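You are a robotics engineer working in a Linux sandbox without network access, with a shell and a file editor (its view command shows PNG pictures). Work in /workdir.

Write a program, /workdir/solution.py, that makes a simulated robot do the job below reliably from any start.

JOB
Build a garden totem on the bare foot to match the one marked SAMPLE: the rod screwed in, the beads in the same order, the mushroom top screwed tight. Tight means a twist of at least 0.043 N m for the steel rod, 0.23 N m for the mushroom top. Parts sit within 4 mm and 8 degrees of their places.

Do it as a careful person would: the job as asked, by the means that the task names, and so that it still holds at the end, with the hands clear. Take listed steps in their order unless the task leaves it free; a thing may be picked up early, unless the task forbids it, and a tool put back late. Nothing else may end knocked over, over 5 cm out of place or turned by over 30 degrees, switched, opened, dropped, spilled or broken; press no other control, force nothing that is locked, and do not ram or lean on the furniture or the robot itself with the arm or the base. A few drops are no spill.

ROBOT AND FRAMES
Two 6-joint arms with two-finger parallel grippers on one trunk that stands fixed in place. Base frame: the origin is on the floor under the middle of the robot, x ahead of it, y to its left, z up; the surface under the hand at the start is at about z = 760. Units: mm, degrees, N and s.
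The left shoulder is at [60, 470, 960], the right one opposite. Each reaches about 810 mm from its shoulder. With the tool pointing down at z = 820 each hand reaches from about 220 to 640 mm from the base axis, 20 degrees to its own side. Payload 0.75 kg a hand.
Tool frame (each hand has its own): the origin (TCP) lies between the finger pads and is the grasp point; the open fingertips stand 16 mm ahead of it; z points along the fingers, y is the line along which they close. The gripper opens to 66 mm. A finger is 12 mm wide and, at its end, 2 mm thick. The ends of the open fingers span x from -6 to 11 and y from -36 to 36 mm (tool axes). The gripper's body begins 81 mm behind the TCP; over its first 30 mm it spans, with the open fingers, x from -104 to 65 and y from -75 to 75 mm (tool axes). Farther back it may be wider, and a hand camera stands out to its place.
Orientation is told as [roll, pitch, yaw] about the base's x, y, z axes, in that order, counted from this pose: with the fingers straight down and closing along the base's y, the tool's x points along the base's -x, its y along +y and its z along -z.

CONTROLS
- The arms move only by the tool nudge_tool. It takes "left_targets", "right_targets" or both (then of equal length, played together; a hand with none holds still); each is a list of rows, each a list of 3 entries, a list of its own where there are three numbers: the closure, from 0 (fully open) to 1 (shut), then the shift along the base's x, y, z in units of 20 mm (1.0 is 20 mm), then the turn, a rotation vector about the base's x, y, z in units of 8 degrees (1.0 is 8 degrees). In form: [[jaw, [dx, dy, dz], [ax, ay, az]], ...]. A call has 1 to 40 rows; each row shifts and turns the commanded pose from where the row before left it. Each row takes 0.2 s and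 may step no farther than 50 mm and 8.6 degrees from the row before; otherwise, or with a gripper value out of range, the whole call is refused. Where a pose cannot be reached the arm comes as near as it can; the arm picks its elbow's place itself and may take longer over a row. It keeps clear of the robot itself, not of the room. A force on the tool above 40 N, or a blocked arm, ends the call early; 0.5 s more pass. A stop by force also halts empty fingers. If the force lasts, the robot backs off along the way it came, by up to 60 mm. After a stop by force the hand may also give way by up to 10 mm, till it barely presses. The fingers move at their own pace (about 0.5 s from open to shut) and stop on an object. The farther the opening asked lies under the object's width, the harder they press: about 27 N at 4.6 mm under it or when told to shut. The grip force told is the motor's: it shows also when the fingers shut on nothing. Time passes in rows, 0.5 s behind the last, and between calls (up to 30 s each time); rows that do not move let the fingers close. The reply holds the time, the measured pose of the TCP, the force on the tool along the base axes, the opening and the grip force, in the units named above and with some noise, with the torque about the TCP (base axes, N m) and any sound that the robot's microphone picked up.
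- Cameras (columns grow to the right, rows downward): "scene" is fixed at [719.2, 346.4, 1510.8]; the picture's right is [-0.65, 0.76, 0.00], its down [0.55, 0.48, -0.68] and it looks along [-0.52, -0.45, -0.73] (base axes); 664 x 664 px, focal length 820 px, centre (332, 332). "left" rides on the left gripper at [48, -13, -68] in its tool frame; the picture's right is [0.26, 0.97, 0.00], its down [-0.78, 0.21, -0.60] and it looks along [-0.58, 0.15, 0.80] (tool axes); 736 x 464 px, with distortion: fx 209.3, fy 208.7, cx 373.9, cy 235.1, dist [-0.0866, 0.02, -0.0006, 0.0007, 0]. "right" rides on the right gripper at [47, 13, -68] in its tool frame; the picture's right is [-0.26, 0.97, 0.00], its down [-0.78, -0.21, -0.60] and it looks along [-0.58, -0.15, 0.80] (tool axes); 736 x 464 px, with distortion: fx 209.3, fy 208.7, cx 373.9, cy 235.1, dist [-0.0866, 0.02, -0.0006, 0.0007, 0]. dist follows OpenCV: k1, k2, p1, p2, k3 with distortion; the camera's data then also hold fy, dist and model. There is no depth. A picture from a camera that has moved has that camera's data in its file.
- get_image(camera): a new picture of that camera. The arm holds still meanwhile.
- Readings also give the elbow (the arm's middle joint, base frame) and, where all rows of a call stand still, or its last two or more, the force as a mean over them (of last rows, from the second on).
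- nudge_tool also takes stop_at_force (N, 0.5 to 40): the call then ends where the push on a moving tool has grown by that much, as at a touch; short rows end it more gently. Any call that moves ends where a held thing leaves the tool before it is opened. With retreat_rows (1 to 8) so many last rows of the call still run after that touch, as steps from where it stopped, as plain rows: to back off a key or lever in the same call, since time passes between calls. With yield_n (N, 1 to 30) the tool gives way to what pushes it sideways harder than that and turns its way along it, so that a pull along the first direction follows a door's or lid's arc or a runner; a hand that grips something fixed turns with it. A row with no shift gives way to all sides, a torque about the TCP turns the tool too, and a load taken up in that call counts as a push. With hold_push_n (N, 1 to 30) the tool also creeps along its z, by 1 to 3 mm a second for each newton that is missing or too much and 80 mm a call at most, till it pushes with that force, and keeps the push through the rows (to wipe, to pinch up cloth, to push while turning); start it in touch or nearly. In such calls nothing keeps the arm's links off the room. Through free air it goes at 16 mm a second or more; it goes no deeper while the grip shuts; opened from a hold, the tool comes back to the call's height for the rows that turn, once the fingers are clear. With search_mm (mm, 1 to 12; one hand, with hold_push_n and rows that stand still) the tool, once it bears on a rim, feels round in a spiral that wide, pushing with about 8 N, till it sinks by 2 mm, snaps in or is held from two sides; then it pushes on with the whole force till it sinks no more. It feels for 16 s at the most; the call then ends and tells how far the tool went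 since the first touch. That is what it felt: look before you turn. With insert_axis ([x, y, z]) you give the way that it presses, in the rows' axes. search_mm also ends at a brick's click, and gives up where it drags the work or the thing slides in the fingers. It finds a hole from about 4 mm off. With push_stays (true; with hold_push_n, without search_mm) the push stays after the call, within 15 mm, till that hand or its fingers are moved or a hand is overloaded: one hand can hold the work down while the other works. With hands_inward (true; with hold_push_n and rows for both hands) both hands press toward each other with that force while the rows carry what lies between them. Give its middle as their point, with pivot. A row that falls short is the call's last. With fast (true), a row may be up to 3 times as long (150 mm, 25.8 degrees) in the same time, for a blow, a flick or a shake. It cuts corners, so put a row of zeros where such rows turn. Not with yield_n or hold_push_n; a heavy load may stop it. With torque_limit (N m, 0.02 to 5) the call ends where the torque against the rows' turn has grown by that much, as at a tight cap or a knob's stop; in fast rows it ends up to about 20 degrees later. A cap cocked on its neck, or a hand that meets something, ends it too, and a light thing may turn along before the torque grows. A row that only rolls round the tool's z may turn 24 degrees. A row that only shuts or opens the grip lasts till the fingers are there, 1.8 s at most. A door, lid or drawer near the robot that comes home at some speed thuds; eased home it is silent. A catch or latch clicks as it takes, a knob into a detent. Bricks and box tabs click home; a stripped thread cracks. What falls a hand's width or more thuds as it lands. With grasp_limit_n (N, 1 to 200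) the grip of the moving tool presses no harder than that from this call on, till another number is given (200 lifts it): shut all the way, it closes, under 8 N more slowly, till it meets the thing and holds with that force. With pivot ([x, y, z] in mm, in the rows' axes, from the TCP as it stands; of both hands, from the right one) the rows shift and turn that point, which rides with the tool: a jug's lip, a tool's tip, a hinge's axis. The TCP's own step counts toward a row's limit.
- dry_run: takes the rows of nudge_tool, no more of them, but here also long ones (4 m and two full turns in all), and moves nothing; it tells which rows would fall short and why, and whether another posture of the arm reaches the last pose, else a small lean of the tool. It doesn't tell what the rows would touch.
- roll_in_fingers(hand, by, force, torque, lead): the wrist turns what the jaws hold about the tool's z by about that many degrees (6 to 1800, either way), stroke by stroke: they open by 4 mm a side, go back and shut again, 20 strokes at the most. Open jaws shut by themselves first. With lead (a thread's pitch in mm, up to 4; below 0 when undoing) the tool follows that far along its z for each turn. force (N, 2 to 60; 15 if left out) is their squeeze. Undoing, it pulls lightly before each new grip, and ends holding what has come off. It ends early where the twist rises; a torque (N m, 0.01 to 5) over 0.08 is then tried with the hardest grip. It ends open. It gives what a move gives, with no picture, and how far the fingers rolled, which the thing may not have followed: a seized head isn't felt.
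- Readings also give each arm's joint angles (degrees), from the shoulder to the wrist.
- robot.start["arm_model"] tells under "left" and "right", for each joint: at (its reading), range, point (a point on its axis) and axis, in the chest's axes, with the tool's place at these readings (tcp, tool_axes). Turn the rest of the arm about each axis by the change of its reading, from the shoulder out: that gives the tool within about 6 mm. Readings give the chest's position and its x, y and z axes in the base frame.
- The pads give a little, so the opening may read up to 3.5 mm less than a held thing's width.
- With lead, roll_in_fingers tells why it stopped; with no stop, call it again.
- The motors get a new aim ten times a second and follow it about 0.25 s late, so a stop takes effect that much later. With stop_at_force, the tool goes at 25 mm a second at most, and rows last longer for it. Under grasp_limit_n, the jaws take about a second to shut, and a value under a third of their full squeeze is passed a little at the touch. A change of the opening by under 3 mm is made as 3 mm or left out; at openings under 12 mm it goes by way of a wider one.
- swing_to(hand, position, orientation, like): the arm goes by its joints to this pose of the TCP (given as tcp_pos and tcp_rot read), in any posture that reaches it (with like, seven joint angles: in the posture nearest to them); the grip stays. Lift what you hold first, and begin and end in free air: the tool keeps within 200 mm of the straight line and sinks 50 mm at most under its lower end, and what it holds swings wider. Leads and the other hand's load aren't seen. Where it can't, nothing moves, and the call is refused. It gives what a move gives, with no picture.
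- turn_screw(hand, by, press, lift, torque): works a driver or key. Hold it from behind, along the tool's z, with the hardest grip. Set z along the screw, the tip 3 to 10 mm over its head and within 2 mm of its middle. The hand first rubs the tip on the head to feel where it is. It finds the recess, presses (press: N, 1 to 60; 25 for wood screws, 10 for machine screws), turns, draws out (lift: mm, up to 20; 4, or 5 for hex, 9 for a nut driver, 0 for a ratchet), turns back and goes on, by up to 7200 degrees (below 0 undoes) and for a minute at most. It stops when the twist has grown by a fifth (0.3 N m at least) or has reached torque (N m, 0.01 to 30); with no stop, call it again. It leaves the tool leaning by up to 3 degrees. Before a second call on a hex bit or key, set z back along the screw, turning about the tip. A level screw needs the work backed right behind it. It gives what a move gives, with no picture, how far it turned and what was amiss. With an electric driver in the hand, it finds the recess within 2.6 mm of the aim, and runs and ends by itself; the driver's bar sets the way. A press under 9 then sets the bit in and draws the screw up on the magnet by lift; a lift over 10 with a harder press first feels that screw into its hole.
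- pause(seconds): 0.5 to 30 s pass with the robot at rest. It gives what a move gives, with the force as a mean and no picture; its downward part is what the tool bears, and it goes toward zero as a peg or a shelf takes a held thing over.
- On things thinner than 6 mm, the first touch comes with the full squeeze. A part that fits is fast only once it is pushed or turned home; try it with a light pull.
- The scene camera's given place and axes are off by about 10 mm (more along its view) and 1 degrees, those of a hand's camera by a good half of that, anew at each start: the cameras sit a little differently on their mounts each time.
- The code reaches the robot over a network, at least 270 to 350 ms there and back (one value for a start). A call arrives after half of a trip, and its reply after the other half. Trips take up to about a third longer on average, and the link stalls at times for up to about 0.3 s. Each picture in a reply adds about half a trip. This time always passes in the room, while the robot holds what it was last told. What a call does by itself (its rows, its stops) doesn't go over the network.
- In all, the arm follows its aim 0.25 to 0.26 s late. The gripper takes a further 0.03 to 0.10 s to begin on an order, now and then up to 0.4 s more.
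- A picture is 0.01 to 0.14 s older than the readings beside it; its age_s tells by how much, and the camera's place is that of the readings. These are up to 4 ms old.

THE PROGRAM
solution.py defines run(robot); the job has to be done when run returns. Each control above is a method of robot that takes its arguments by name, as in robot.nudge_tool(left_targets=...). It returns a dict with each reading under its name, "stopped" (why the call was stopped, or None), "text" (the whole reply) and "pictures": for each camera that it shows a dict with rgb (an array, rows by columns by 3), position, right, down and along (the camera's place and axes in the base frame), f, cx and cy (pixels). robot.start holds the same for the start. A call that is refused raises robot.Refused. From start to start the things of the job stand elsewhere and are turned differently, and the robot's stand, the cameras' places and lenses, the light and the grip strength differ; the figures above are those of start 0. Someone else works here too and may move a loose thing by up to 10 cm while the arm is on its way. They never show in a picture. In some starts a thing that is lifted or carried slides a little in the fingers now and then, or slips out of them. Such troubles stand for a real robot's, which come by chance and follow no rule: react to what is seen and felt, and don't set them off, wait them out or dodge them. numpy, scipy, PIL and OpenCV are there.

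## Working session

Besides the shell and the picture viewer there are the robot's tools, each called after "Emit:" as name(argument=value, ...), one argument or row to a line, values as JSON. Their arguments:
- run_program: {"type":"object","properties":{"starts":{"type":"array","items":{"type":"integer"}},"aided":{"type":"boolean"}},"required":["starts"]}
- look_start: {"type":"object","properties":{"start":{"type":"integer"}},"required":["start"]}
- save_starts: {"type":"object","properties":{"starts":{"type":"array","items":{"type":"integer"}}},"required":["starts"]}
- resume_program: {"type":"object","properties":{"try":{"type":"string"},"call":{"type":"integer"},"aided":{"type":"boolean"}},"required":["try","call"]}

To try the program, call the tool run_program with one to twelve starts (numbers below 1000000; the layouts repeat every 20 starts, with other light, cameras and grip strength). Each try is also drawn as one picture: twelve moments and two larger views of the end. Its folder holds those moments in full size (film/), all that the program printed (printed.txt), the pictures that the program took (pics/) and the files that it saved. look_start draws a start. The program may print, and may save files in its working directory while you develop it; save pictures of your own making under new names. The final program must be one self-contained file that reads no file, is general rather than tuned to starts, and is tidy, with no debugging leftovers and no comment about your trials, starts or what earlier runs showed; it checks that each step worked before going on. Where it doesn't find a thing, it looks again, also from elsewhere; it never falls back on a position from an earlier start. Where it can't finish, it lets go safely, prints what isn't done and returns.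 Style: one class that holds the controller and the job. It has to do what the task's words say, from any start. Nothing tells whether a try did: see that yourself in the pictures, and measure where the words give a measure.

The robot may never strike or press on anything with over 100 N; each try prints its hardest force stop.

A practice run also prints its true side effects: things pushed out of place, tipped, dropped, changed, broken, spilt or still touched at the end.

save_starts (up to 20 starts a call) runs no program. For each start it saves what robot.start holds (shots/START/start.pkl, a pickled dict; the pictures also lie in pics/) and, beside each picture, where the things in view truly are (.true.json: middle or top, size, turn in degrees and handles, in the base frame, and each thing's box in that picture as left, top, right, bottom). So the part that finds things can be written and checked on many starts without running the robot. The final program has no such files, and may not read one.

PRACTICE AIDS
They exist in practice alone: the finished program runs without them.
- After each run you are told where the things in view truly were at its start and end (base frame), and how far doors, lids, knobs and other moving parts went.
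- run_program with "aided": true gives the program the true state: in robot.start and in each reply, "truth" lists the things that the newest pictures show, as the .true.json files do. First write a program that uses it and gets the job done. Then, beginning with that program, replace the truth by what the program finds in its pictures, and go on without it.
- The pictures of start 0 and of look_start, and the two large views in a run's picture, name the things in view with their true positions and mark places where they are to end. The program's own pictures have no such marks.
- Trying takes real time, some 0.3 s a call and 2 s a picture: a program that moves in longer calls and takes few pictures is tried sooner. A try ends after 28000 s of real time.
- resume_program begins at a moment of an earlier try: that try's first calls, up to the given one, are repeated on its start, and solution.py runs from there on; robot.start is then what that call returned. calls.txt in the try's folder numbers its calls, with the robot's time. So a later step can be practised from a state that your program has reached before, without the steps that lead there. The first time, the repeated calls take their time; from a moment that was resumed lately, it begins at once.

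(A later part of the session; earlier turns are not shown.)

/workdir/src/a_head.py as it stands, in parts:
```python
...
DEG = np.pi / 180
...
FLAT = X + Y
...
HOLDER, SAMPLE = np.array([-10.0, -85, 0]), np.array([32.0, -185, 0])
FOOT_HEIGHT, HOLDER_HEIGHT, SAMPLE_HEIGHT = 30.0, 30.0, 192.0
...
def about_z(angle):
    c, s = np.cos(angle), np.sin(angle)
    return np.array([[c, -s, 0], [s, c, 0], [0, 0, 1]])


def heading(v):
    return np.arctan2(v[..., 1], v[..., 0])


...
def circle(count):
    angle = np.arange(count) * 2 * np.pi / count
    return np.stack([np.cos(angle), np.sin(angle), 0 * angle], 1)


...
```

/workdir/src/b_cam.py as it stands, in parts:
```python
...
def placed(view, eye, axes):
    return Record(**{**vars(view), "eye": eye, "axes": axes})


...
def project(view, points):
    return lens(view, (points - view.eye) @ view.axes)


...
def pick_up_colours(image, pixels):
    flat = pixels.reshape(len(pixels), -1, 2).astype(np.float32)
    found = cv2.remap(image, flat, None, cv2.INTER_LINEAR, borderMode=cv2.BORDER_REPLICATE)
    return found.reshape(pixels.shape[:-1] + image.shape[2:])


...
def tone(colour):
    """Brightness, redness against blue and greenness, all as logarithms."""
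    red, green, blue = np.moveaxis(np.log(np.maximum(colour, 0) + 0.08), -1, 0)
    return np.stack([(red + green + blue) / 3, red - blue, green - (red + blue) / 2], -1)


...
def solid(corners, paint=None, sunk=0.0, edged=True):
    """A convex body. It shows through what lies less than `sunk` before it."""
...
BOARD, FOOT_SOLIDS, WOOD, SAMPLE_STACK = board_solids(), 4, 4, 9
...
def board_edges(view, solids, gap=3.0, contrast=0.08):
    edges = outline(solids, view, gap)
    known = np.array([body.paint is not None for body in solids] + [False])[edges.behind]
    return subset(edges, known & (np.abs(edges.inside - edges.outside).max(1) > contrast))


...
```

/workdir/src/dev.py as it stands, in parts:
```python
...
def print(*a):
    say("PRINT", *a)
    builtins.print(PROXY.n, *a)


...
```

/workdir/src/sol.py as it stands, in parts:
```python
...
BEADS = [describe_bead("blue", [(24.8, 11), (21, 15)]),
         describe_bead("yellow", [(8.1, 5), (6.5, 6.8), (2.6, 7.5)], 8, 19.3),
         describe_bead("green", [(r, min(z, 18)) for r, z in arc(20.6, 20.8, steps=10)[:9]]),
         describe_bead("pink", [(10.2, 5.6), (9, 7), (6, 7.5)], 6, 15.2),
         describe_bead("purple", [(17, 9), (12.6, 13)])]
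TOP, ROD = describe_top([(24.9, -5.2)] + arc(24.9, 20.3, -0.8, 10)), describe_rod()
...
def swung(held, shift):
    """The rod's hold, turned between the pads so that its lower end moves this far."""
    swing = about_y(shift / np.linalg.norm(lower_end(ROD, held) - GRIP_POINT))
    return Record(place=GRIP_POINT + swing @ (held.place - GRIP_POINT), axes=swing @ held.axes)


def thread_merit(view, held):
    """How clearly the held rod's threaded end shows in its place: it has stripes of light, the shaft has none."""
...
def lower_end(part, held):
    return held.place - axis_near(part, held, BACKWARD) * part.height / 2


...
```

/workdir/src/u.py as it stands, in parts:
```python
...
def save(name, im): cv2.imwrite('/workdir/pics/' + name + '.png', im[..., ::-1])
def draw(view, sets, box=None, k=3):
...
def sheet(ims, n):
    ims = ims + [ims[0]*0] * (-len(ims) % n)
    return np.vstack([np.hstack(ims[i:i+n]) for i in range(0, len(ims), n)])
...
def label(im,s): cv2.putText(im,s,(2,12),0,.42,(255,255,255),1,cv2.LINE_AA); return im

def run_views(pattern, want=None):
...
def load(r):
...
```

```bash
cd /workdir; head -24 runs/054_start413/log.txt | cut -c1-260; echo; sed -n 1,75p runs/054_start407/log.txt | cut -c1-250; cat src/u.py
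```

```text
   0     0 == STEP find_board
   6     8   lock_on left view [array([ 788. , -188. ,  770. ,    0.7]), array([ 788. , -188. ,  770. ,    2.2]), array([ 788. , -188. ,  770. ,   -2.5]), array([ 788. , -188. ,  770. ,   -0.9]), array([584. , 596. , 770. ,   0.8]), array([584. , 596. , 770. ,
   6     8   lock_on right view [array([608. , -88. , 770. ,   0.9]), array([608. , -88. , 770. ,   2.5]), array([608. , -88. , 770. ,  -2.2]), array([608. , -88. , 770. ,  -0.7]), array([ 748. , -180. ,  770. ,    0.1]), array([ 748. , -180. ,  770. ,    1.7]
   6     8   lock_on left view [array([624.9, -77.8, 770.6,   0.8])] -> True 
   6     8 == STEP read_sample
   9    21   look right q0.56 at [ -44.3 -150.1  209.4] dq [ 0.4 -0.1  0.  -0.9 -2.1  0.6] foot [0. 0.] cpu 0.3 | st [ 0.2 -0.1  0. ] t0/0 q1.00
   9    21   view_spot [  32. -185.   95.] 230 0.70 0 -> view 
  11    24   look right q0.56 at [ -51.8 -149.3  209. ] dq [ 0.5 -0.2 -0.  -1.  -2.1  0.9] foot [0. 0.] cpu 0.2 | st [ 0.2 -0.1  0. ] t0/0 q1.00
  11    24   view_spot [  32. -185.   95.] 230 0.70 0.60 -> view 
  13    27   look right q0.53 at [ -46.4 -137.2  212.4] dq [ 0.5 -0.1 -0.  -1.  -2.2  0.9] foot [0. 0.] cpu 0.2 | st [ 0.2 -0.1  0. ] t0/0 q1.00
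  13    27   view_spot [  32. -185.   95.] 230 0.70 -0.60 -> view 
  13    27 PRINT Trouble: the sample's beads can't be made out
  15    30   recover -> None 
  17    32   look right q0.52 at [ -55.7 -159.   211.1] dq [ 0.5 -0.1  0.  -1.1 -2.2  1.1] foot [0. 0.] cpu 0.2 | st [ 0.2 -0.1  0. ] t0/0 q1.00
  17    32   view_spot [  32. -185.   95.] 230 0.70 0 -> view 
  19    35   look right q0.56 at [ -52.4 -149.1  210.5] dq [ 0.5 -0.2  0.  -1.  -2.1  1. ] foot [0. 0.] cpu 0.2 | st [ 0.2 -0.1  0. ] t0/0 q1.00
  19    35   view_spot [  32. -185.   95.] 230 0.70 0.60 -> view 
  21    38   look right q0.52 at [ -47.1 -137.6  210.9] dq [ 0.5 -0.2  0.1 -1.  -2.3  0.9] foot [0. 0.] cpu 0.2 | st [ 0.2 -0.1  0. ] t0/0 q1.00
  21    38   view_spot [  32. -185.   95.] 230 0.70 -0.60 -> view 
  21    38 PRINT Trouble: the sample's beads can't be made out
  23    42   recover -> None 
  25    44   look right q0.53 at [ -55.4 -159.9  209.6] dq [ 0.5 -0.2  0.1 -1.1 -2.3  1.1] foot [0. 0.] cpu 0.2 | st [ 0.2 -0.1  0. ] t0/0 q1.00
  25    44   view_spot [  32. -185.   95.] 230 0.70 0 -> view 
  27    47   look right q0.57 at [ -52.7 -148.   210.3] dq [ 0.5 -0.2  0.1 -1.2 -2.2  1.1] foot [0. 0.] cpu 0.2 | st [ 0.2 -0.1  0. ] t0/0 q1.00

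   0     0 == STEP find_board
   6     8   lock_on left view [array([520.,  52., 770.,   0.]), array([520. ,  52. , 770. ,   1.6]), array([520. ,  52. , 770. ,  -3.1]), array([520. ,  52. , 770. ,  -1.6]), array([736. , 596. , 770. ,   0.1]), array([736. , 596. , 770. ,   1.7]), 
   6     8   lock_on right view [array([525.5,  47.2, 770.2,   0. ])] -> True 
   6     8 == STEP read_sample
   9    19   look left q0.54 at [-35.4 -84.  210.8] dq [ 0.   0.   0.2 -0.5 -0.4  0.1] foot [-0.1  0. ] cpu 0.2 | st [0. 0. 0.] t0/0 q1.00
   9    19   view_spot [  32. -185.   95.] 230 0.70 0 -> view 
   9    19 == STEP add steel rod
   9    19   grasp steel rod left pose pose([-10. -85.  72.] z[0.0, 0.0, 1.0]) true [-10. -85.  72.] t0 y-90 q [-47.9  57.1  47.8  -1.2  43.4   3.1] lean 32 lack 0.0 ease 1.0
  12    24   look left q0.52 at [-58.5 -26.2 174. ] dq [-0.  -0.   0.2 -0.1 -0.3 -0.2] foot [-0.2  0.2] cpu 0.2 | st [0. 0. 0.] t0/0 q1.00
  14    28   look left q0.56 at [ -9.9 -82.4 121.7] dq [ 0.  -0.1  0.3 -0.4 -0.3  0. ] foot [-0.4  0.2] cpu 0.2 | st [0. 0. 0.] t0/0 q1.00
  16    30   look left q0.51 at [ -9.6 -82.3  81.3] dq [ 0.  -0.1  0.3 -0.4 -0.2  0.1] foot [-0.2  0.3] cpu 0.2 | st [0. 0. 0.] t0/0 q1.00
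  20    35   look left q0.42 at [-11.6 -83.   54.4] dq [ 0.  -0.1  0.3 -0.4 -0.2  0.1] foot [-0.2  0.2] cpu 0.2 | st [0. 0. 0.] t0/0 q1.00
  20    35   approach steel rod 0.20 -> pose([-11.3 -83.5  55. ] z[0.34, -0.41, -0.85]) | true [-10. -85.  72.] t0 y-90
  31    54 DRAW err -6 [7: b1.5 x-3.0 z1.9 rod 2 t5] [14: b1.9 x-4.4 z2.1 rod 2 t5] [18: b4.2 x-3.3 z13.1 rod 13 t3] [25: b1.9 x-3.8 z22.7 rod 23 t4] [32: b1.5 x-7.1 z24.4 rod 25 t5] [39: b2.8 x-2.5 z39.9 rod 40 t6] [46: b1.5 x-4.5 z44.5 rod 45 t6] [
  32    56   pick_up steel rod -> left | true [-11. -83. 182.] t6 y-93
  34    59   look left q0.61 at [  0.1   0.4 172.6] dq [ 0.   0.   0.1 -0.3 -0.4 -0.2] foot [-0.1  0.3] cpu 0.2 | 
  34    59      held steel rod est [  1.7  -1.1 189.7] t0 true [ -1.   1. 190.] t7 y-85 foot [-1.  1. 15.] t0 y-90 w 6.8
  60    92      sink -0.7/-1 -1.2/1 -1.2/2 -0.0/3 0.4/2 0.9/1 0.2/2 0.2/3 0.0/3 -0.1/3 -0.4/3 -0.0/3 -0.7/2 0.6/3 1.0/3 1.9/2 0.0/2 0.4/2 1.1/1 0.2/2 1.7/1 0.7/2 0.3/2 1.1/1 1.3/5 3.4/2
  61    92   look left q0.33 at [ 7.3 10.9 84.7] dq [ 0.   0.1 -0.1 -0.1 -0.2 -0.4] foot [-0.   0.4] cpu 0.2 | 
  61    92      held steel rod est [  8.9   9.4 101.7] t0 true [  6.  12. 102.] t7 y-85 foot [-1.  1. 15.] t0 y-90 w 6.8
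  62    92   look left q0.31 at [ 7.4 10.9 84.7] dq [-0.   0.2 -0.2 -0.1 -0.1 -0.5] foot [-0.   0.4] cpu 0.5 | 
  62    92      held steel rod est [  9.    9.3 102. ] t0 true [  6.  12. 102.] t7 y-85 foot [-1.  1. 15.] t0 y-90 w 6.8
  62    92 PRINT Trouble: the foot doesn't show where it should
  63    96   recover -> None 
  65    98   look left q0.62 at [ -2.4   1.1 177. ] dq [-0.   0.2 -0.2 -0.2 -0.2 -0.3] foot [-0.1  0.1] cpu 0.2 | 
  65    98      held steel rod est [ -0.7  -0.4 194.3] t0 true [ -4.   2. 195.] t7 y-85 foot [-1.  1. 15.] t0 y-90 w 6.8
  91   130      sink -1.0/2 -0.9/2 -1.3/3 -2.8/0 -2.8/2 -0.2/-1 -2.5/1 -0.8/0 -2.6/2 1.5/0 1.8/1 -0.6/3 -0.4/0 -1.4/3 -0.5/0 -0.2/2 1.3/0 1.6/0 -1.2/2 -0.1/1 -0.5/2 -0.3/3 -0.5/3 -0.4/4 1.5/1 3.6/7
  92   130   look left q0.30 at [ 8.2 10.5 84.5] dq [ 0.   0.2 -0.3 -0.1 -0.1 -0.4] foot [0.1 0.2] cpu 0.5 | 
  92   130      held steel rod est [  9.7   9.1 101.9] t0 true [  7.  12. 102.] t7 y-85 foot [-1.  1. 15.] t0 y-90 w 6.8
  92   130 PRINT Trouble: the foot doesn't show where it should
  93   133   recover -> None 
  95   135   look left q0.62 at [ -2.9   1.3 177.9] dq [-0.   0.3 -0.3 -0.3 -0.1 -0.2] foot [-0.   0.1] cpu 0.2 | 
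  95   135      held steel rod est [ -1.3  -0.2 195.2] t0 true [ -4.   2. 196.] t7 y-86 foot [-1.  1. 15.] t0 y-90 w 6.8
 121   167      sink 0.6/-2 -0.4/2 -1.1/3 -1.8/2 -1.3/2 -0.8/2 -2.3/2 -0.6/0 -1.5/2 -0.5/1 -0.7/1 -2.3/3 -1.6/3 -1.4/2 -0.4/0 -1.6/1 -0.9/2 -1.2/3 -2.9/1 -1.0/2 -0.7/2 -0.4/2 -1.5/2 -0.6/-1 1.3/5 3.3/6
 122   167   look left q0.34 at [ 7.3 10.3 84.5] dq [ 0.   0.2 -0.3 -0.2  0.  -0.3] foot [0.2 0.3] cpu 0.2 | 
 122   167      held steel rod est [  8.8   8.8 101.8] t0 true [  6.  12. 102.] t7 y-86 foot [-1.  1. 15.] t0 y-90 w 6.8
 123   167   look left q0.33 at [ 7.3 10.3 84.6] dq [ 0.   0.2 -0.3 -0.2  0.  -0.3] foot [0.2 0.3] cpu 0.2 | 
 123   167      held steel rod est [  8.9   8.8 102.1] t0 true [  6.  12. 102.] t7 y-86 foot [-1.  1. 15.] t0 y-90 w 6.8
 124   170      length felt [-0.1 -0.  -0.1]
 125   170   look left q0.38 at [ 7.1 10.6 92.1] dq [ 0.   0.2 -0.4 -0.1  0.1 -0.3] foot [0.2 0.3] cpu 0.2 | 
 125   170      held steel rod est [  8.7   9.1 109.6] t0 true [  6.  12. 110.] t7 y-86 foot [-1.  1. 15.] t0 y-90 w 6.8
 127   172   look left q0.34 at [-0.   5.2 86.3] dq [ 0.   0.3 -0.4 -0.1  0.1 -0.4] foot [0.2 0.2] cpu 0.2 | 
 127   172      held steel rod est [  1.6   3.7 103.8] t0 true [ -1.   7. 104.] t6 y-86 foot [-1.  1. 15.] t0 y-90 w 6.8
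 135   183      sink -1.7/0 0.3/1 1.8/2 3.8/4 5.8/8
 136   183   look left q0.36 at [-0.5  1.  84.3] dq [-0.   0.3 -0.4 -0.1  0.1 -0.4] foot [0.2 0.2] cpu 0.2 | 
 136   183      held steel rod est [  1.   -0.5 101.8] t0 true [ -2.   2. 102.] t7 y-86 foot [-1.  1. 15.] t0 y-90 w 6.8
 136   183   touch got 0.2 end [ 1.6 -0.7 29.8] true [ -2.   2. 102.] t7 y-86 foot [-1.  1. 15.] t0 y-90
 138   185   look left q0.42 at [ -2.7   1.  101.5] dq [-0.   0.3 -0.4 -0.1  0.2 -0.4] foot [0.2 0.2] cpu 0.2 | 
 138   185      held steel rod est [ -1.   -0.6 119. ] t0 true [ -4.   2. 119.] t6 y-86 foot [-1.  1. 15.] t0 y-90 w 6.8
 138   185      hold changed pose([-11.2  -0.  -13.6] z[-0.53, -0.0, -0.85]) -> pose([-16.9  -0.   -8.5] z[-0.77, -0.0, -0.64]) est [  4.6  -5.7 117.7]
 138   185 PRINT Trouble: the steel rod doesn't go in
 139   188   recover -> None 
 141   192   look left q0.60 at [ -4.7  -2.5 173.3] dq [-0.1  0.3 -0.4 -0.2  0.1 -0. ] foot [-0.2 -0.3] cpu 0.4 | ye [ 0.8 -1.3 -0.2] t0/0 q0.60; pi [ 0.3 -0.1 -0.6] t0/0 q0.54
 141   192      held steel rod est [ -0.4  -1.2 191.8] t0 true [-10.  -3. 189.] t24 y-29 foot [-1.  1. 15.] t0 y-90 w 6.8
 167   225      sink -1.2/-2 -2.8/2 0.2/0 -0.8/3 -1.2/2 -2.2/1 -2.9/-4 1.7/0 0.6/2 -0.6/2 0.8/2 -0.7/2 -0.5/3 0.2/2 -1.1/3 -0.7/2 -0.2/2 0.1/2 -1.6/1 0.5/2 -0.1/4 1.1/1 -2.2/1 -0.3/-4 -0.0/2 1.6/1
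 168   225   look left q0.54 at [-7.3  9.2 80.6] dq [-0.1  0.4 -0.3 -0.   0.3 -0.3] foot [-0.1 -0.4] cpu 0.3 | ye [ 0.8 -0.3 -0.3] t0/0 q0.59; pi [-0.3  1.6 -0.4] t0/0 q0.58
 168   225      held steel rod est [-3.2 10.6 99.1] t0 true [-13.   9.  97.] t24 y-29 foot [-1.  1. 15.] t0 y-90 w 6.8
 169   225   look left q0.54 at [-7.3  9.3 80.6] dq [-0.1  0.4 -0.3  0.   0.3 -0.4] foot [-0.2 -0.4] cpu 0.4 | ye [ 0.6 -0.4 -0.2] t0/0 q0.59; pi [-0.2  1.2 -0.4] t0/0 q0.59
 169   225      held steel rod est [ -3.3  10.7 102. ] t0 true [-13.   9.  97.] t24 y-29 foot [-1.  1. 15.] t0 y-90 w 6.8
 170   228      length felt [-2.2 -0.  -1.9]
 171   228   look left q0.59 at [-8.   9.6 89.8] dq [-0.1  0.4 -0.3  0.   0.3 -0.4] foot [-0.3 -0.4] cpu 0.3 | ye [ 0.8 -0.4 -0.4] t0/0 q0.61; pi [-0.2  1.2 -0.4] t0/0 q0.61
 171   228      held steel rod est [ -3.8  10.9 111.1] t0 true [-13.   9. 107.] t24 y-28 foot [-1.  1. 15.] t0 y-90 w 6.8
 173   230   look left q0.55 at [-4.4  0.2 84.9] dq [-0.1  0.4 -0.3  0.1  0.3 -0.5] foot [-0.2 -0.3] cpu 0.3 | ye [ 0.7 -0.5 -0.2] t0/0 q0.62; pi [ 0.   1.5 -0.4] t0/0 q0.65
 173   230      held steel rod est [ -0.4   1.5 106.3] t0 true [-10.   0. 101.] t24 y-28 foot [-1.  1. 15.] t0 y-90 w 6.8
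 180   239      sink 0.9/0 -0.1/4 1.9/6 3.9/6 5.8/8
 181   239   look left q0.55 at [-3.9 -2.  80.4] dq [-0.1  0.4 -0.3  0.1  0.3 -0.5] foot [-0.3 -0.3] cpu 0.3 | ye [ 0.3 -0.3 -0. ] t0/0 q0.59; pi [-0.4  1.8 -0.5] t0/0 q0.61
 181   239      held steel rod est [  0.   -0.7 101.9] t0 true [-9. -3. 97.] t25 y-29 foot [-1.  1. 15.] t0 y-90 w 6.8
 181   239   touch got 0.1 end [ 0.6 -0.7 29.9] true [-9. -3. 97.] t25 y-29 foot [-1.  1. 15.] t0 y-90
 183   242   look left q0.61 at [ -2.5  -3.2 101.8] dq [-0.1  0.4 -0.3  0.1  0.2 -0.5] foot [-0.2 -0.4] cpu 0.3 | ye [ 0.9 -0.7 -0.3] t0/0 q0.64; pi [ 0.1  0.4 -0.4] t0/0 q0.66
 183   242      held steel rod est [  1.5  -1.8 123.2] t0 true [ -8.  -4. 118.] t24 y-29 foot [-1.  1. 15.] t0 y-90 w 6.8
 185   244   look left q0.56 at [-2.9 -2.8 86.3] dq [-0.1  0.4 -0.3  0.1  0.3 -0.5] foot [-0.1 -0.3] cpu 0.3 | ye [ 0.8 -0.4 -0.3] t0/0 q0.62; pi [ 0.1  1.3 -0.5] t0/0 q0.67
 185   244      held steel rod est [  0.9  -1.6 107.5] t0 true [ -8.  -3. 103.] t22 y-28 foot [-1.  1. 15.] t0 y-90 w 6.8
 192   254      sink 0.7/-4 3.1/-3 2.2/7 4.4/4 6.2/7
 193   254   look left q0.55 at [-3.5 -2.5 81.2] dq [-0.1  0.4 -0.3  0.2  0.3 -0.5] foot [-0.1 -0.3] cpu 0.3 | ye [ 0.6 -0.4 -0.1] t0/0 q0.62; pi [-0.4  1.5 -0.4] t0/0 q0.66
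 193   254      held steel rod est [  0.2  -1.2 102.4] t0 true [-8. -3. 98.] t22 y-28 foot [-1.  1. 15.] t0 y-90 w 6.8
from sol import *
import pickle, json, glob, time
np.set_printoptions(suppress=True, linewidth=200, precision=2)
def save(name, im): cv2.imwrite('/workdir/pics/' + name + '.png', im[..., ::-1])
def draw(view, sets, box=None, k=3):
    im = np.clip(view.rgb, 0, 255).astype(np.uint8)
    x0, y0, x1, y1 = box or (0, 0, im.shape[1], im.shape[0])
    im = cv2.copyMakeBorder(im, 300, 300, 300, 300, cv2.BORDER_CONSTANT)
    im = cv2.resize(im[y0+300:y1+300, x0+300:x1+300], None, fx=k, fy=k, interpolation=cv2.INTER_CUBIC)
    for pts, col in zip(sets, [(0,255,255),(255,0,255),(255,255,255),(0,0,0)]*9):
        for p in pts:
            if np.abs(p).max()<2000: cv2.circle(im, (int(((p[0] - x0 + .5) * k - .5) * 16), int(((p[1] - y0 + .5) * k - .5) * 16)), 16, col, -1, cv2.LINE_AA, 4)
    return im
def sheet(ims, n):
    ims = ims + [ims[0]*0] * (-len(ims) % n)
    return np.vstack([np.hstack(ims[i:i+n]) for i in range(0, len(ims), n)])
def shot(i):
    s = pickle.load(open('/workdir/shots/%d/start.pkl' % i, 'rb')); T = {}
    for f in glob.glob('/workdir/shots/%d/pics/*.true.json' % i):
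        for t in json.load(open(f))['things']: T[t['name']] = t
    return s, list(T.values())
NAMES = {'blue bead':'blue','yellow bead':'yellow','green bead':'green','pink bead':'pink','purple bead':'purple','mushroom top':'top','steel rod':'rod'}
def board_of(truth):
    f = [t for t in truth if 'totem board' in t['name']][0]; B = about_z(np.radians(f['yaw'] + 90))
    return np.array(f['centre']) * FLAT + B @ [30, 0, 0] + 770 * Z, B
def things(truth, o, B): return {NAMES[t['name']]: Record(p=(np.array(t['centre']) - o) @ B, tilt=t['tilt'], yaw=t['yaw']) for t in truth if t['name'] in NAMES}
def views():
    V=[]
    for d in pickle.load(open('/workdir/src/views.pkl','rb')):
        v=make_view(d['pic']); p,R=d['tool']; v=placed(v,p+R@d['mount'][0],R@d['mount'][1]); v.white=measure_white(v)
        v.tool=d['tool']; v.opening=d['opening']; v.force=d['force']; v.tag='%s/%d'%(d['run'],d['i']); v.parts=things(d['truth'],d['o'],d['B']); v.B=d['B']
        if v.white is None: v.white=V[-1].white
        V.append(v)
    return V
def start_views():
    V=[]
    for i in range(20):
        s,T=shot(i); o,B=board_of(T)
        for h in SHOULDER:
            v=relative(make_view(s['pictures'][h]),o,B); v.white=measure_white(v)
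            if v.white is None: continue
            x,m=search_board(v)
            x,C,q=fit_board(v,BOARD,x,np.diag(np.r_[[15]*3,[.06]*3,.7,.7,.02]**2))
            if q>.35:
                w=shifted(v,x); p,R=read_pose(s,h); m=relative(make_view(s['pictures'][h]),p,R); m=find_mount(m,66)
                Rt=w.axes@m.axes.T; w.tool=(w.eye-Rt@m.eye,Rt); w.opening=66; w.force=0; w.tag='shot%d%s'%(i,h[0]); w.parts=things(T,o,B); w.B=B; V.append(w)
    return V
K=dict(zip(['blue','yellow','green','pink','purple','top'],BEADS+[TOP]))
def prep(v): sort_colours(v); return v
def all_views(): return [prep(v) for v in views()+pickle.load(open('/workdir/src/sviews.pkl','rb'))]
def tilt_of(A): return np.degrees(np.arccos(np.clip(A[2,2],-1,1)))
def show_fit(v,part,f,size=300):
    e=outline(part.solids,relative(v,f.place,f.axes),4); c=project(v,f.place); r=int(36/np.linalg.norm(f.place-v.eye)*209*1.2)
    k=max(1,int(round(size/2/r))); b=(int(c[0])-r,int(c[1])-r,int(c[0])+r,int(c[1])+r)
    return cv2.resize(draw(v,[e.pixels],b,k),(size,size))
def label(im,s): cv2.putText(im,s,(2,12),0,.42,(255,255,255),1,cv2.LINE_AA); return im

def run_views(pattern, want=None):
    out=[]
    for d in sorted(glob.glob('/workdir/runs/'+pattern)):
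        try: V=pickle.load(open(d+'/views.pkl','rb'))[0]
        except Exception: continue
        for r in V:
            r=Record(**r); r.dir=d; r.tag=d.split('/')[-1].replace('_start','/')+':%d'%r.n
            if want is None or want(r): out.append(r)
    return out
PICS={}
def load(r):
    if r.dir not in PICS:
        V=pickle.load(open(r.dir+'/views.pkl','rb'))[0]; F=sorted([f for f in glob.glob(r.dir+'/pics/*.png')],key=lambda f:int(f.split('/')[-1].split('_')[0]))
        PICS[r.dir]=dict(zip([v['n'] for v in V][::-1],F[::-1]))
    f=PICS[r.dir][r.n]; assert r.hand in f,(f,r.tag)
    v=Record(eye=r.eye,axes=r.axes,focal=r.lens[0],middle=r.lens[1],dist=r.lens[2],rgb=cv2.imread(f)[...,::-1].astype(np.float32),white=r.white,quality=r.quality,tag=r.tag)
    tool=Record(**r.tool); v.tool=tool; v.carried=[posed(c,tool) for c in finger_corners(r.opening,-45.)]
    sort_colours(v); return v
```

```bash
cd /workdir/src; cat > t70.py <<'EOF'
from u import *
R=run_views('054_start413'); v=load(R[0]); print(v.white)
ims=[draw(v,[],(200,60,560,464),2)]
col=np.zeros(v.rgb.shape,np.uint8)
for c,rgb in dict(blue=(0,0,255),yellow=(255,255,0),green=(0,255,0),pink=(255,150,200),purple=(150,0,255),red=(255,0,0)).items(): col[v.surely[c]]=rgb
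ims.append(draw(Record(rgb=col),[],(200,60,560,464),2))
save('a',np.hstack(ims))
front = (circle(48)[np.arange(-4, 5)] * 0.9 + np.linspace(-0.3, 0.4, 8)[:, None, None] * Z).reshape(-1, 3)
for r in R[:3]:
    view=load(r); fr = front @ about_z(-heading(view.eye - SAMPLE)); order=BEADS
    tops = FOOT_HEIGHT + np.cumsum([bead.height for bead in order])
    for bead,top in zip(order,tops):
        band=SAMPLE + Z * (top - bead.height / 2) + fr * (FLAT * bead.radius + Z * bead.height)
        px=project(view,band); t=np.median(tone(pick_up_colours(view.rgb,px)/view.white),0); flat=t[1:]*[.5**.5,(2/3)**.5]
        print(bead.colour,'%.2f'%pick_up_colours(view.surely[bead.colour].astype(np.float32),px).mean(),'%.2f'%pick_up_colours(view.maybe[bead.colour].astype(np.float32),px).mean(),'hue %.0f chroma %.2f bright %.2f'%(heading(flat)/DEG,np.linalg.norm(flat),t[0]))
EOF
python3 t70.py
```

```text
[166.37 173.63 166.15]
blue 0.71 0.95 hue -163 chroma 0.26 bright -0.50
yellow 0.79 0.92 hue 19 chroma 0.93 bright -0.50
green 0.66 0.79 hue 68 chroma 0.39 bright -0.86
pink 0.35 0.90 hue -37 chroma 0.39 bright -0.38
purple 0.54 0.88 hue -88 chroma 0.32 bright -0.78
blue 0.62 0.97 hue -163 chroma 0.21 bright -0.55
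yellow 0.77 0.89 hue 20 chroma 0.86 bright -0.55
green 0.68 0.78 hue 70 chroma 0.40 bright -0.89
pink 0.21 0.90 hue -35 chroma 0.38 bright -0.41
purple 0.59 0.88 hue -93 chroma 0.34 bright -0.68
blue 0.64 0.97 hue -162 chroma 0.20 bright -0.62
yellow 0.74 0.87 hue 19 chroma 0.89 bright -0.65
green 0.68 0.79 hue 67 chroma 0.37 bright -0.94
pink 0.27 0.92 hue -39 chroma 0.36 bright -0.47
purple 0.70 0.89 hue -101 chroma 0.36 bright -0.67
```

View /workdir/pics/a.png

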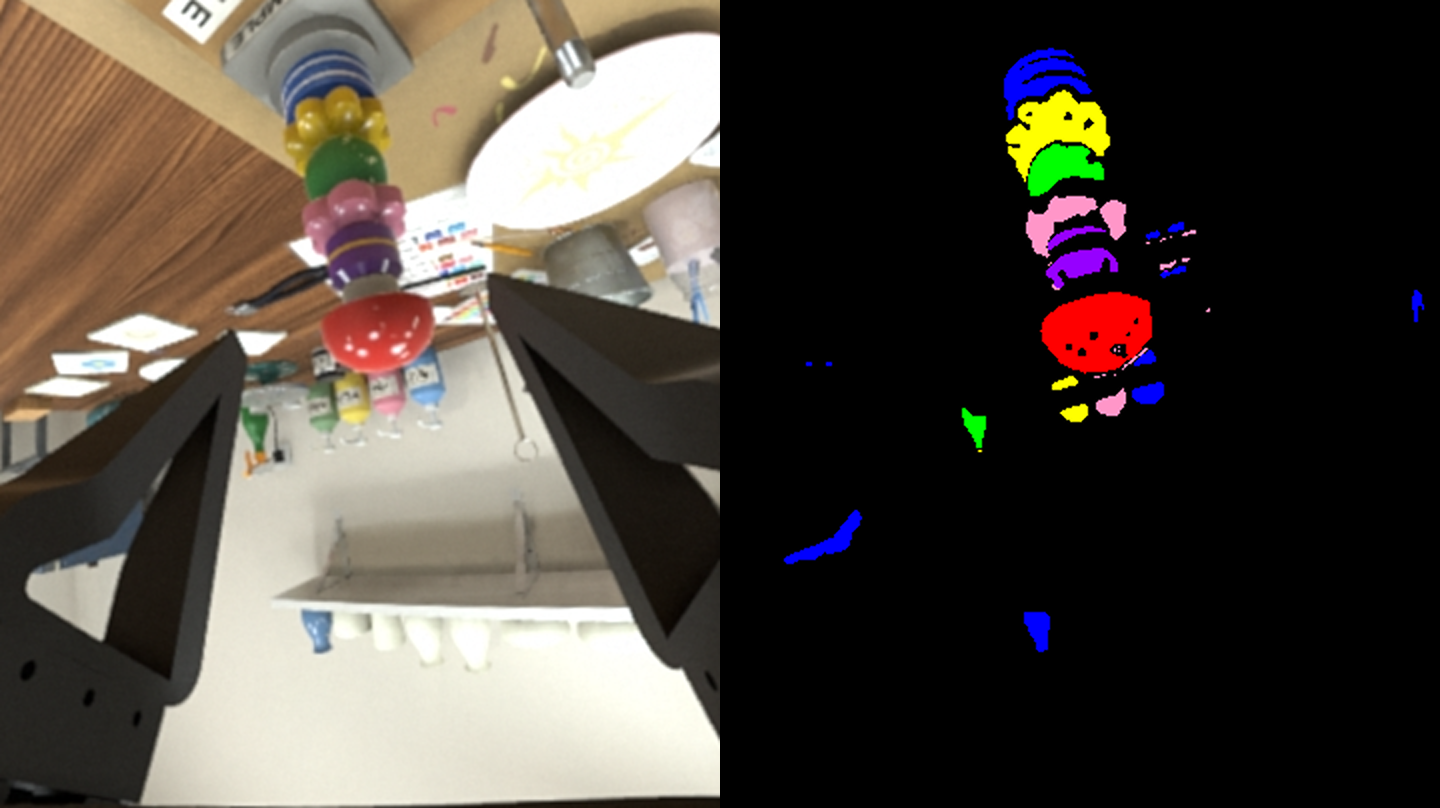

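```bash
cd /workdir/src; cat > t71.py <<'EOF'
from u import *
import re
front0 = (circle(48)[np.arange(-4, 5)] * 0.9 + np.linspace(-0.3, 0.4, 8)[:, None, None] * Z).reshape(-1, 3)
res=[]
for d in sorted(glob.glob('/workdir/runs/0[2-5]*')):
    try: R=run_views(d.split('/')[-1]); r=R[0]
    except Exception: continue
    if r.n>12 or r.part: continue
    try: view=load(r)
    except Exception: continue
    front = front0 @ about_z(-heading(view.eye - SAMPLE)); row=[]
    for w in (0,0.5):
        paints={c:((1-w)*view.surely[c]+w*view.maybe[c]).astype(np.float32) for c in view.surely}
        def shares(order):
            tops = FOOT_HEIGHT + np.cumsum([bead.height for bead in order])
            bands = [SAMPLE + Z * (top - bead.height / 2) + front * (FLAT * bead.radius + Z * bead.height) for bead, top in zip(order, tops)]
            return [pick_up_colours(paints[bead.colour], project(view, band)).mean() for bead, band in zip(order, bands)]
        S=sorted(((sum(s),min(s),o==tuple(BEADS)) for o in itertools.permutations(BEADS) for s in [shares(o)]),reverse=True)
        row+=[S[0][2],S[0][1],S[0][0]-S[1][0],max(s[1] for s in S[1:])]
    res.append(row)
res=np.array(res,float); print(len(res))
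for p in (0,2,10,50,100): print(p,np.percentile(res,p,axis=0))
EOF
time python3 t71.py
```

```text
175
0 [1. 0. 0. 0. 0. 0. 0. 0.]
2 [1.   0.   0.02 0.   1.   0.   0.02 0.01]
10 [1.   0.18 0.28 0.   1.   0.25 0.45 0.12]
50 [1.   0.66 0.86 0.02 1.   0.74 1.03 0.17]
100 [1.   0.81 1.26 0.17 1.   0.83 1.28 0.31]
real	0m23.870s
user	0m22.750s
sys	0m0.942s
```

```bash
cd /workdir/src; cat > t72.py <<'EOF'
from u import *
R={r.n:r for r in run_views('054_start407')}
ims=[]
for n in (34,62,136,138):
    r=R[n]; v=load(r); tool=v.tool
    e=board_edges(v,BOARD+[solid(c,edged=False) for c in v.carried])
    held=Record(**r.held); sets=[e.pixels]
    tv=placed(v,*r.mount)
    sets.append(project(tv,np.array([lower_end(ROD,swung(held,s)) for s in (-8,-4,0,4,8)])))
    print(n,[(s,round(float(thread_merit(tv,swung(held,s))),3)) for s in np.arange(-10,10.1,1)])
    ims.append(label(draw(v,sets,None,1),str(n)))
save('a',sheet(ims,2))
save('b',sheet([draw(load(R[n]),[],(320,90,420,230),4) for n in (34,62,136,138)],4))
EOF
python3 t72.py
```

```text
34 [(np.float64(-10.0), 0.001), (np.float64(-9.0), 0.005), (np.float64(-8.0), 0.01), (np.float64(-7.0), 0.015), (np.float64(-6.0), 0.022), (np.float64(-5.0), 0.016), (np.float64(-4.0), -0.001), (np.float64(-3.0), -0.015), (np.float64(-2.0), -0.026), (np.float64(-1.0), -0.035), (np.float64(0.0), -0.044), (np.float64(1.0), -0.052), (np.float64(2.0), -0.055), (np.float64(3.0), -0.052), (np.float64(4.0), -0.045), (np.float64(5.0), -0.038), (np.float64(6.0), -0.031), (np.float64(7.0), -0.026), (np.float64(8.0), -0.02), (np.float64(9.0), -0.016), (np.float64(10.0), -0.013)]
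62 [(np.float64(-10.0), -0.021), (np.float64(-9.0), -0.02), (np.float64(-8.0), -0.016), (np.float64(-7.0), -0.009), (np.float64(-6.0), 0.002), (np.float64(-5.0), 0.005), (np.float64(-4.0), -0.006), (np.float64(-3.0), -0.018), (np.float64(-2.0), -0.027), (np.float64(-1.0), -0.032), (np.float64(0.0), -0.033), (np.float64(1.0), -0.033), (np.float64(2.0), -0.03), (np.float64(3.0), -0.025), (np.float64(4.0), -0.02), (np.float64(5.0), -0.017), (np.float64(6.0), -0.015), (np.float64(7.0), -0.012), (np.float64(8.0), -0.011), (np.float64(9.0), -0.009), (np.float64(10.0), -0.009)]
136 [(np.float64(-10.0), -0.012), (np.float64(-9.0), -0.013), (np.float64(-8.0), -0.009), (np.float64(-7.0), -0.003), (np.float64(-6.0), 0.004), (np.float64(-5.0), 0.009), (np.float64(-4.0), -0.002), (np.float64(-3.0), -0.011), (np.float64(-2.0), -0.016), (np.float64(-1.0), -0.016), (np.float64(0.0), -0.014), (np.float64(1.0), -0.012), (np.float64(2.0), -0.013), (np.float64(3.0), -0.024), (np.float64(4.0), -0.036), (np.float64(5.0), -0.044), (np.float64(6.0), -0.055), (np.float64(7.0), -0.056), (np.float64(8.0), -0.061), (np.float64(9.0), -0.066), (np.float64(10.0), -0.073)]
138 [(np.float64(-10.0), -0.005), (np.float64(-9.0), -0.001), (np.float64(-8.0), 0.005), (np.float64(-7.0), 0.01), (np.float64(-6.0), 0.016), (np.float64(-5.0), 0.019), (np.float64(-4.0), 0.005), (np.float64(-3.0), -0.012), (np.float64(-2.0), -0.023), (np.float64(-1.0), -0.031), (np.float64(0.0), -0.036), (np.float64(1.0), -0.043), (np.float64(2.0), -0.044), (np.float64(3.0), -0.042), (np.float64(4.0), -0.04), (np.float64(5.0), -0.036), (np.float64(6.0), -0.028), (np.float64(7.0), -0.019), (np.float64(8.0), -0.01), (np.float64(9.0), -0.002), (np.float64(10.0), 0.004)]
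```

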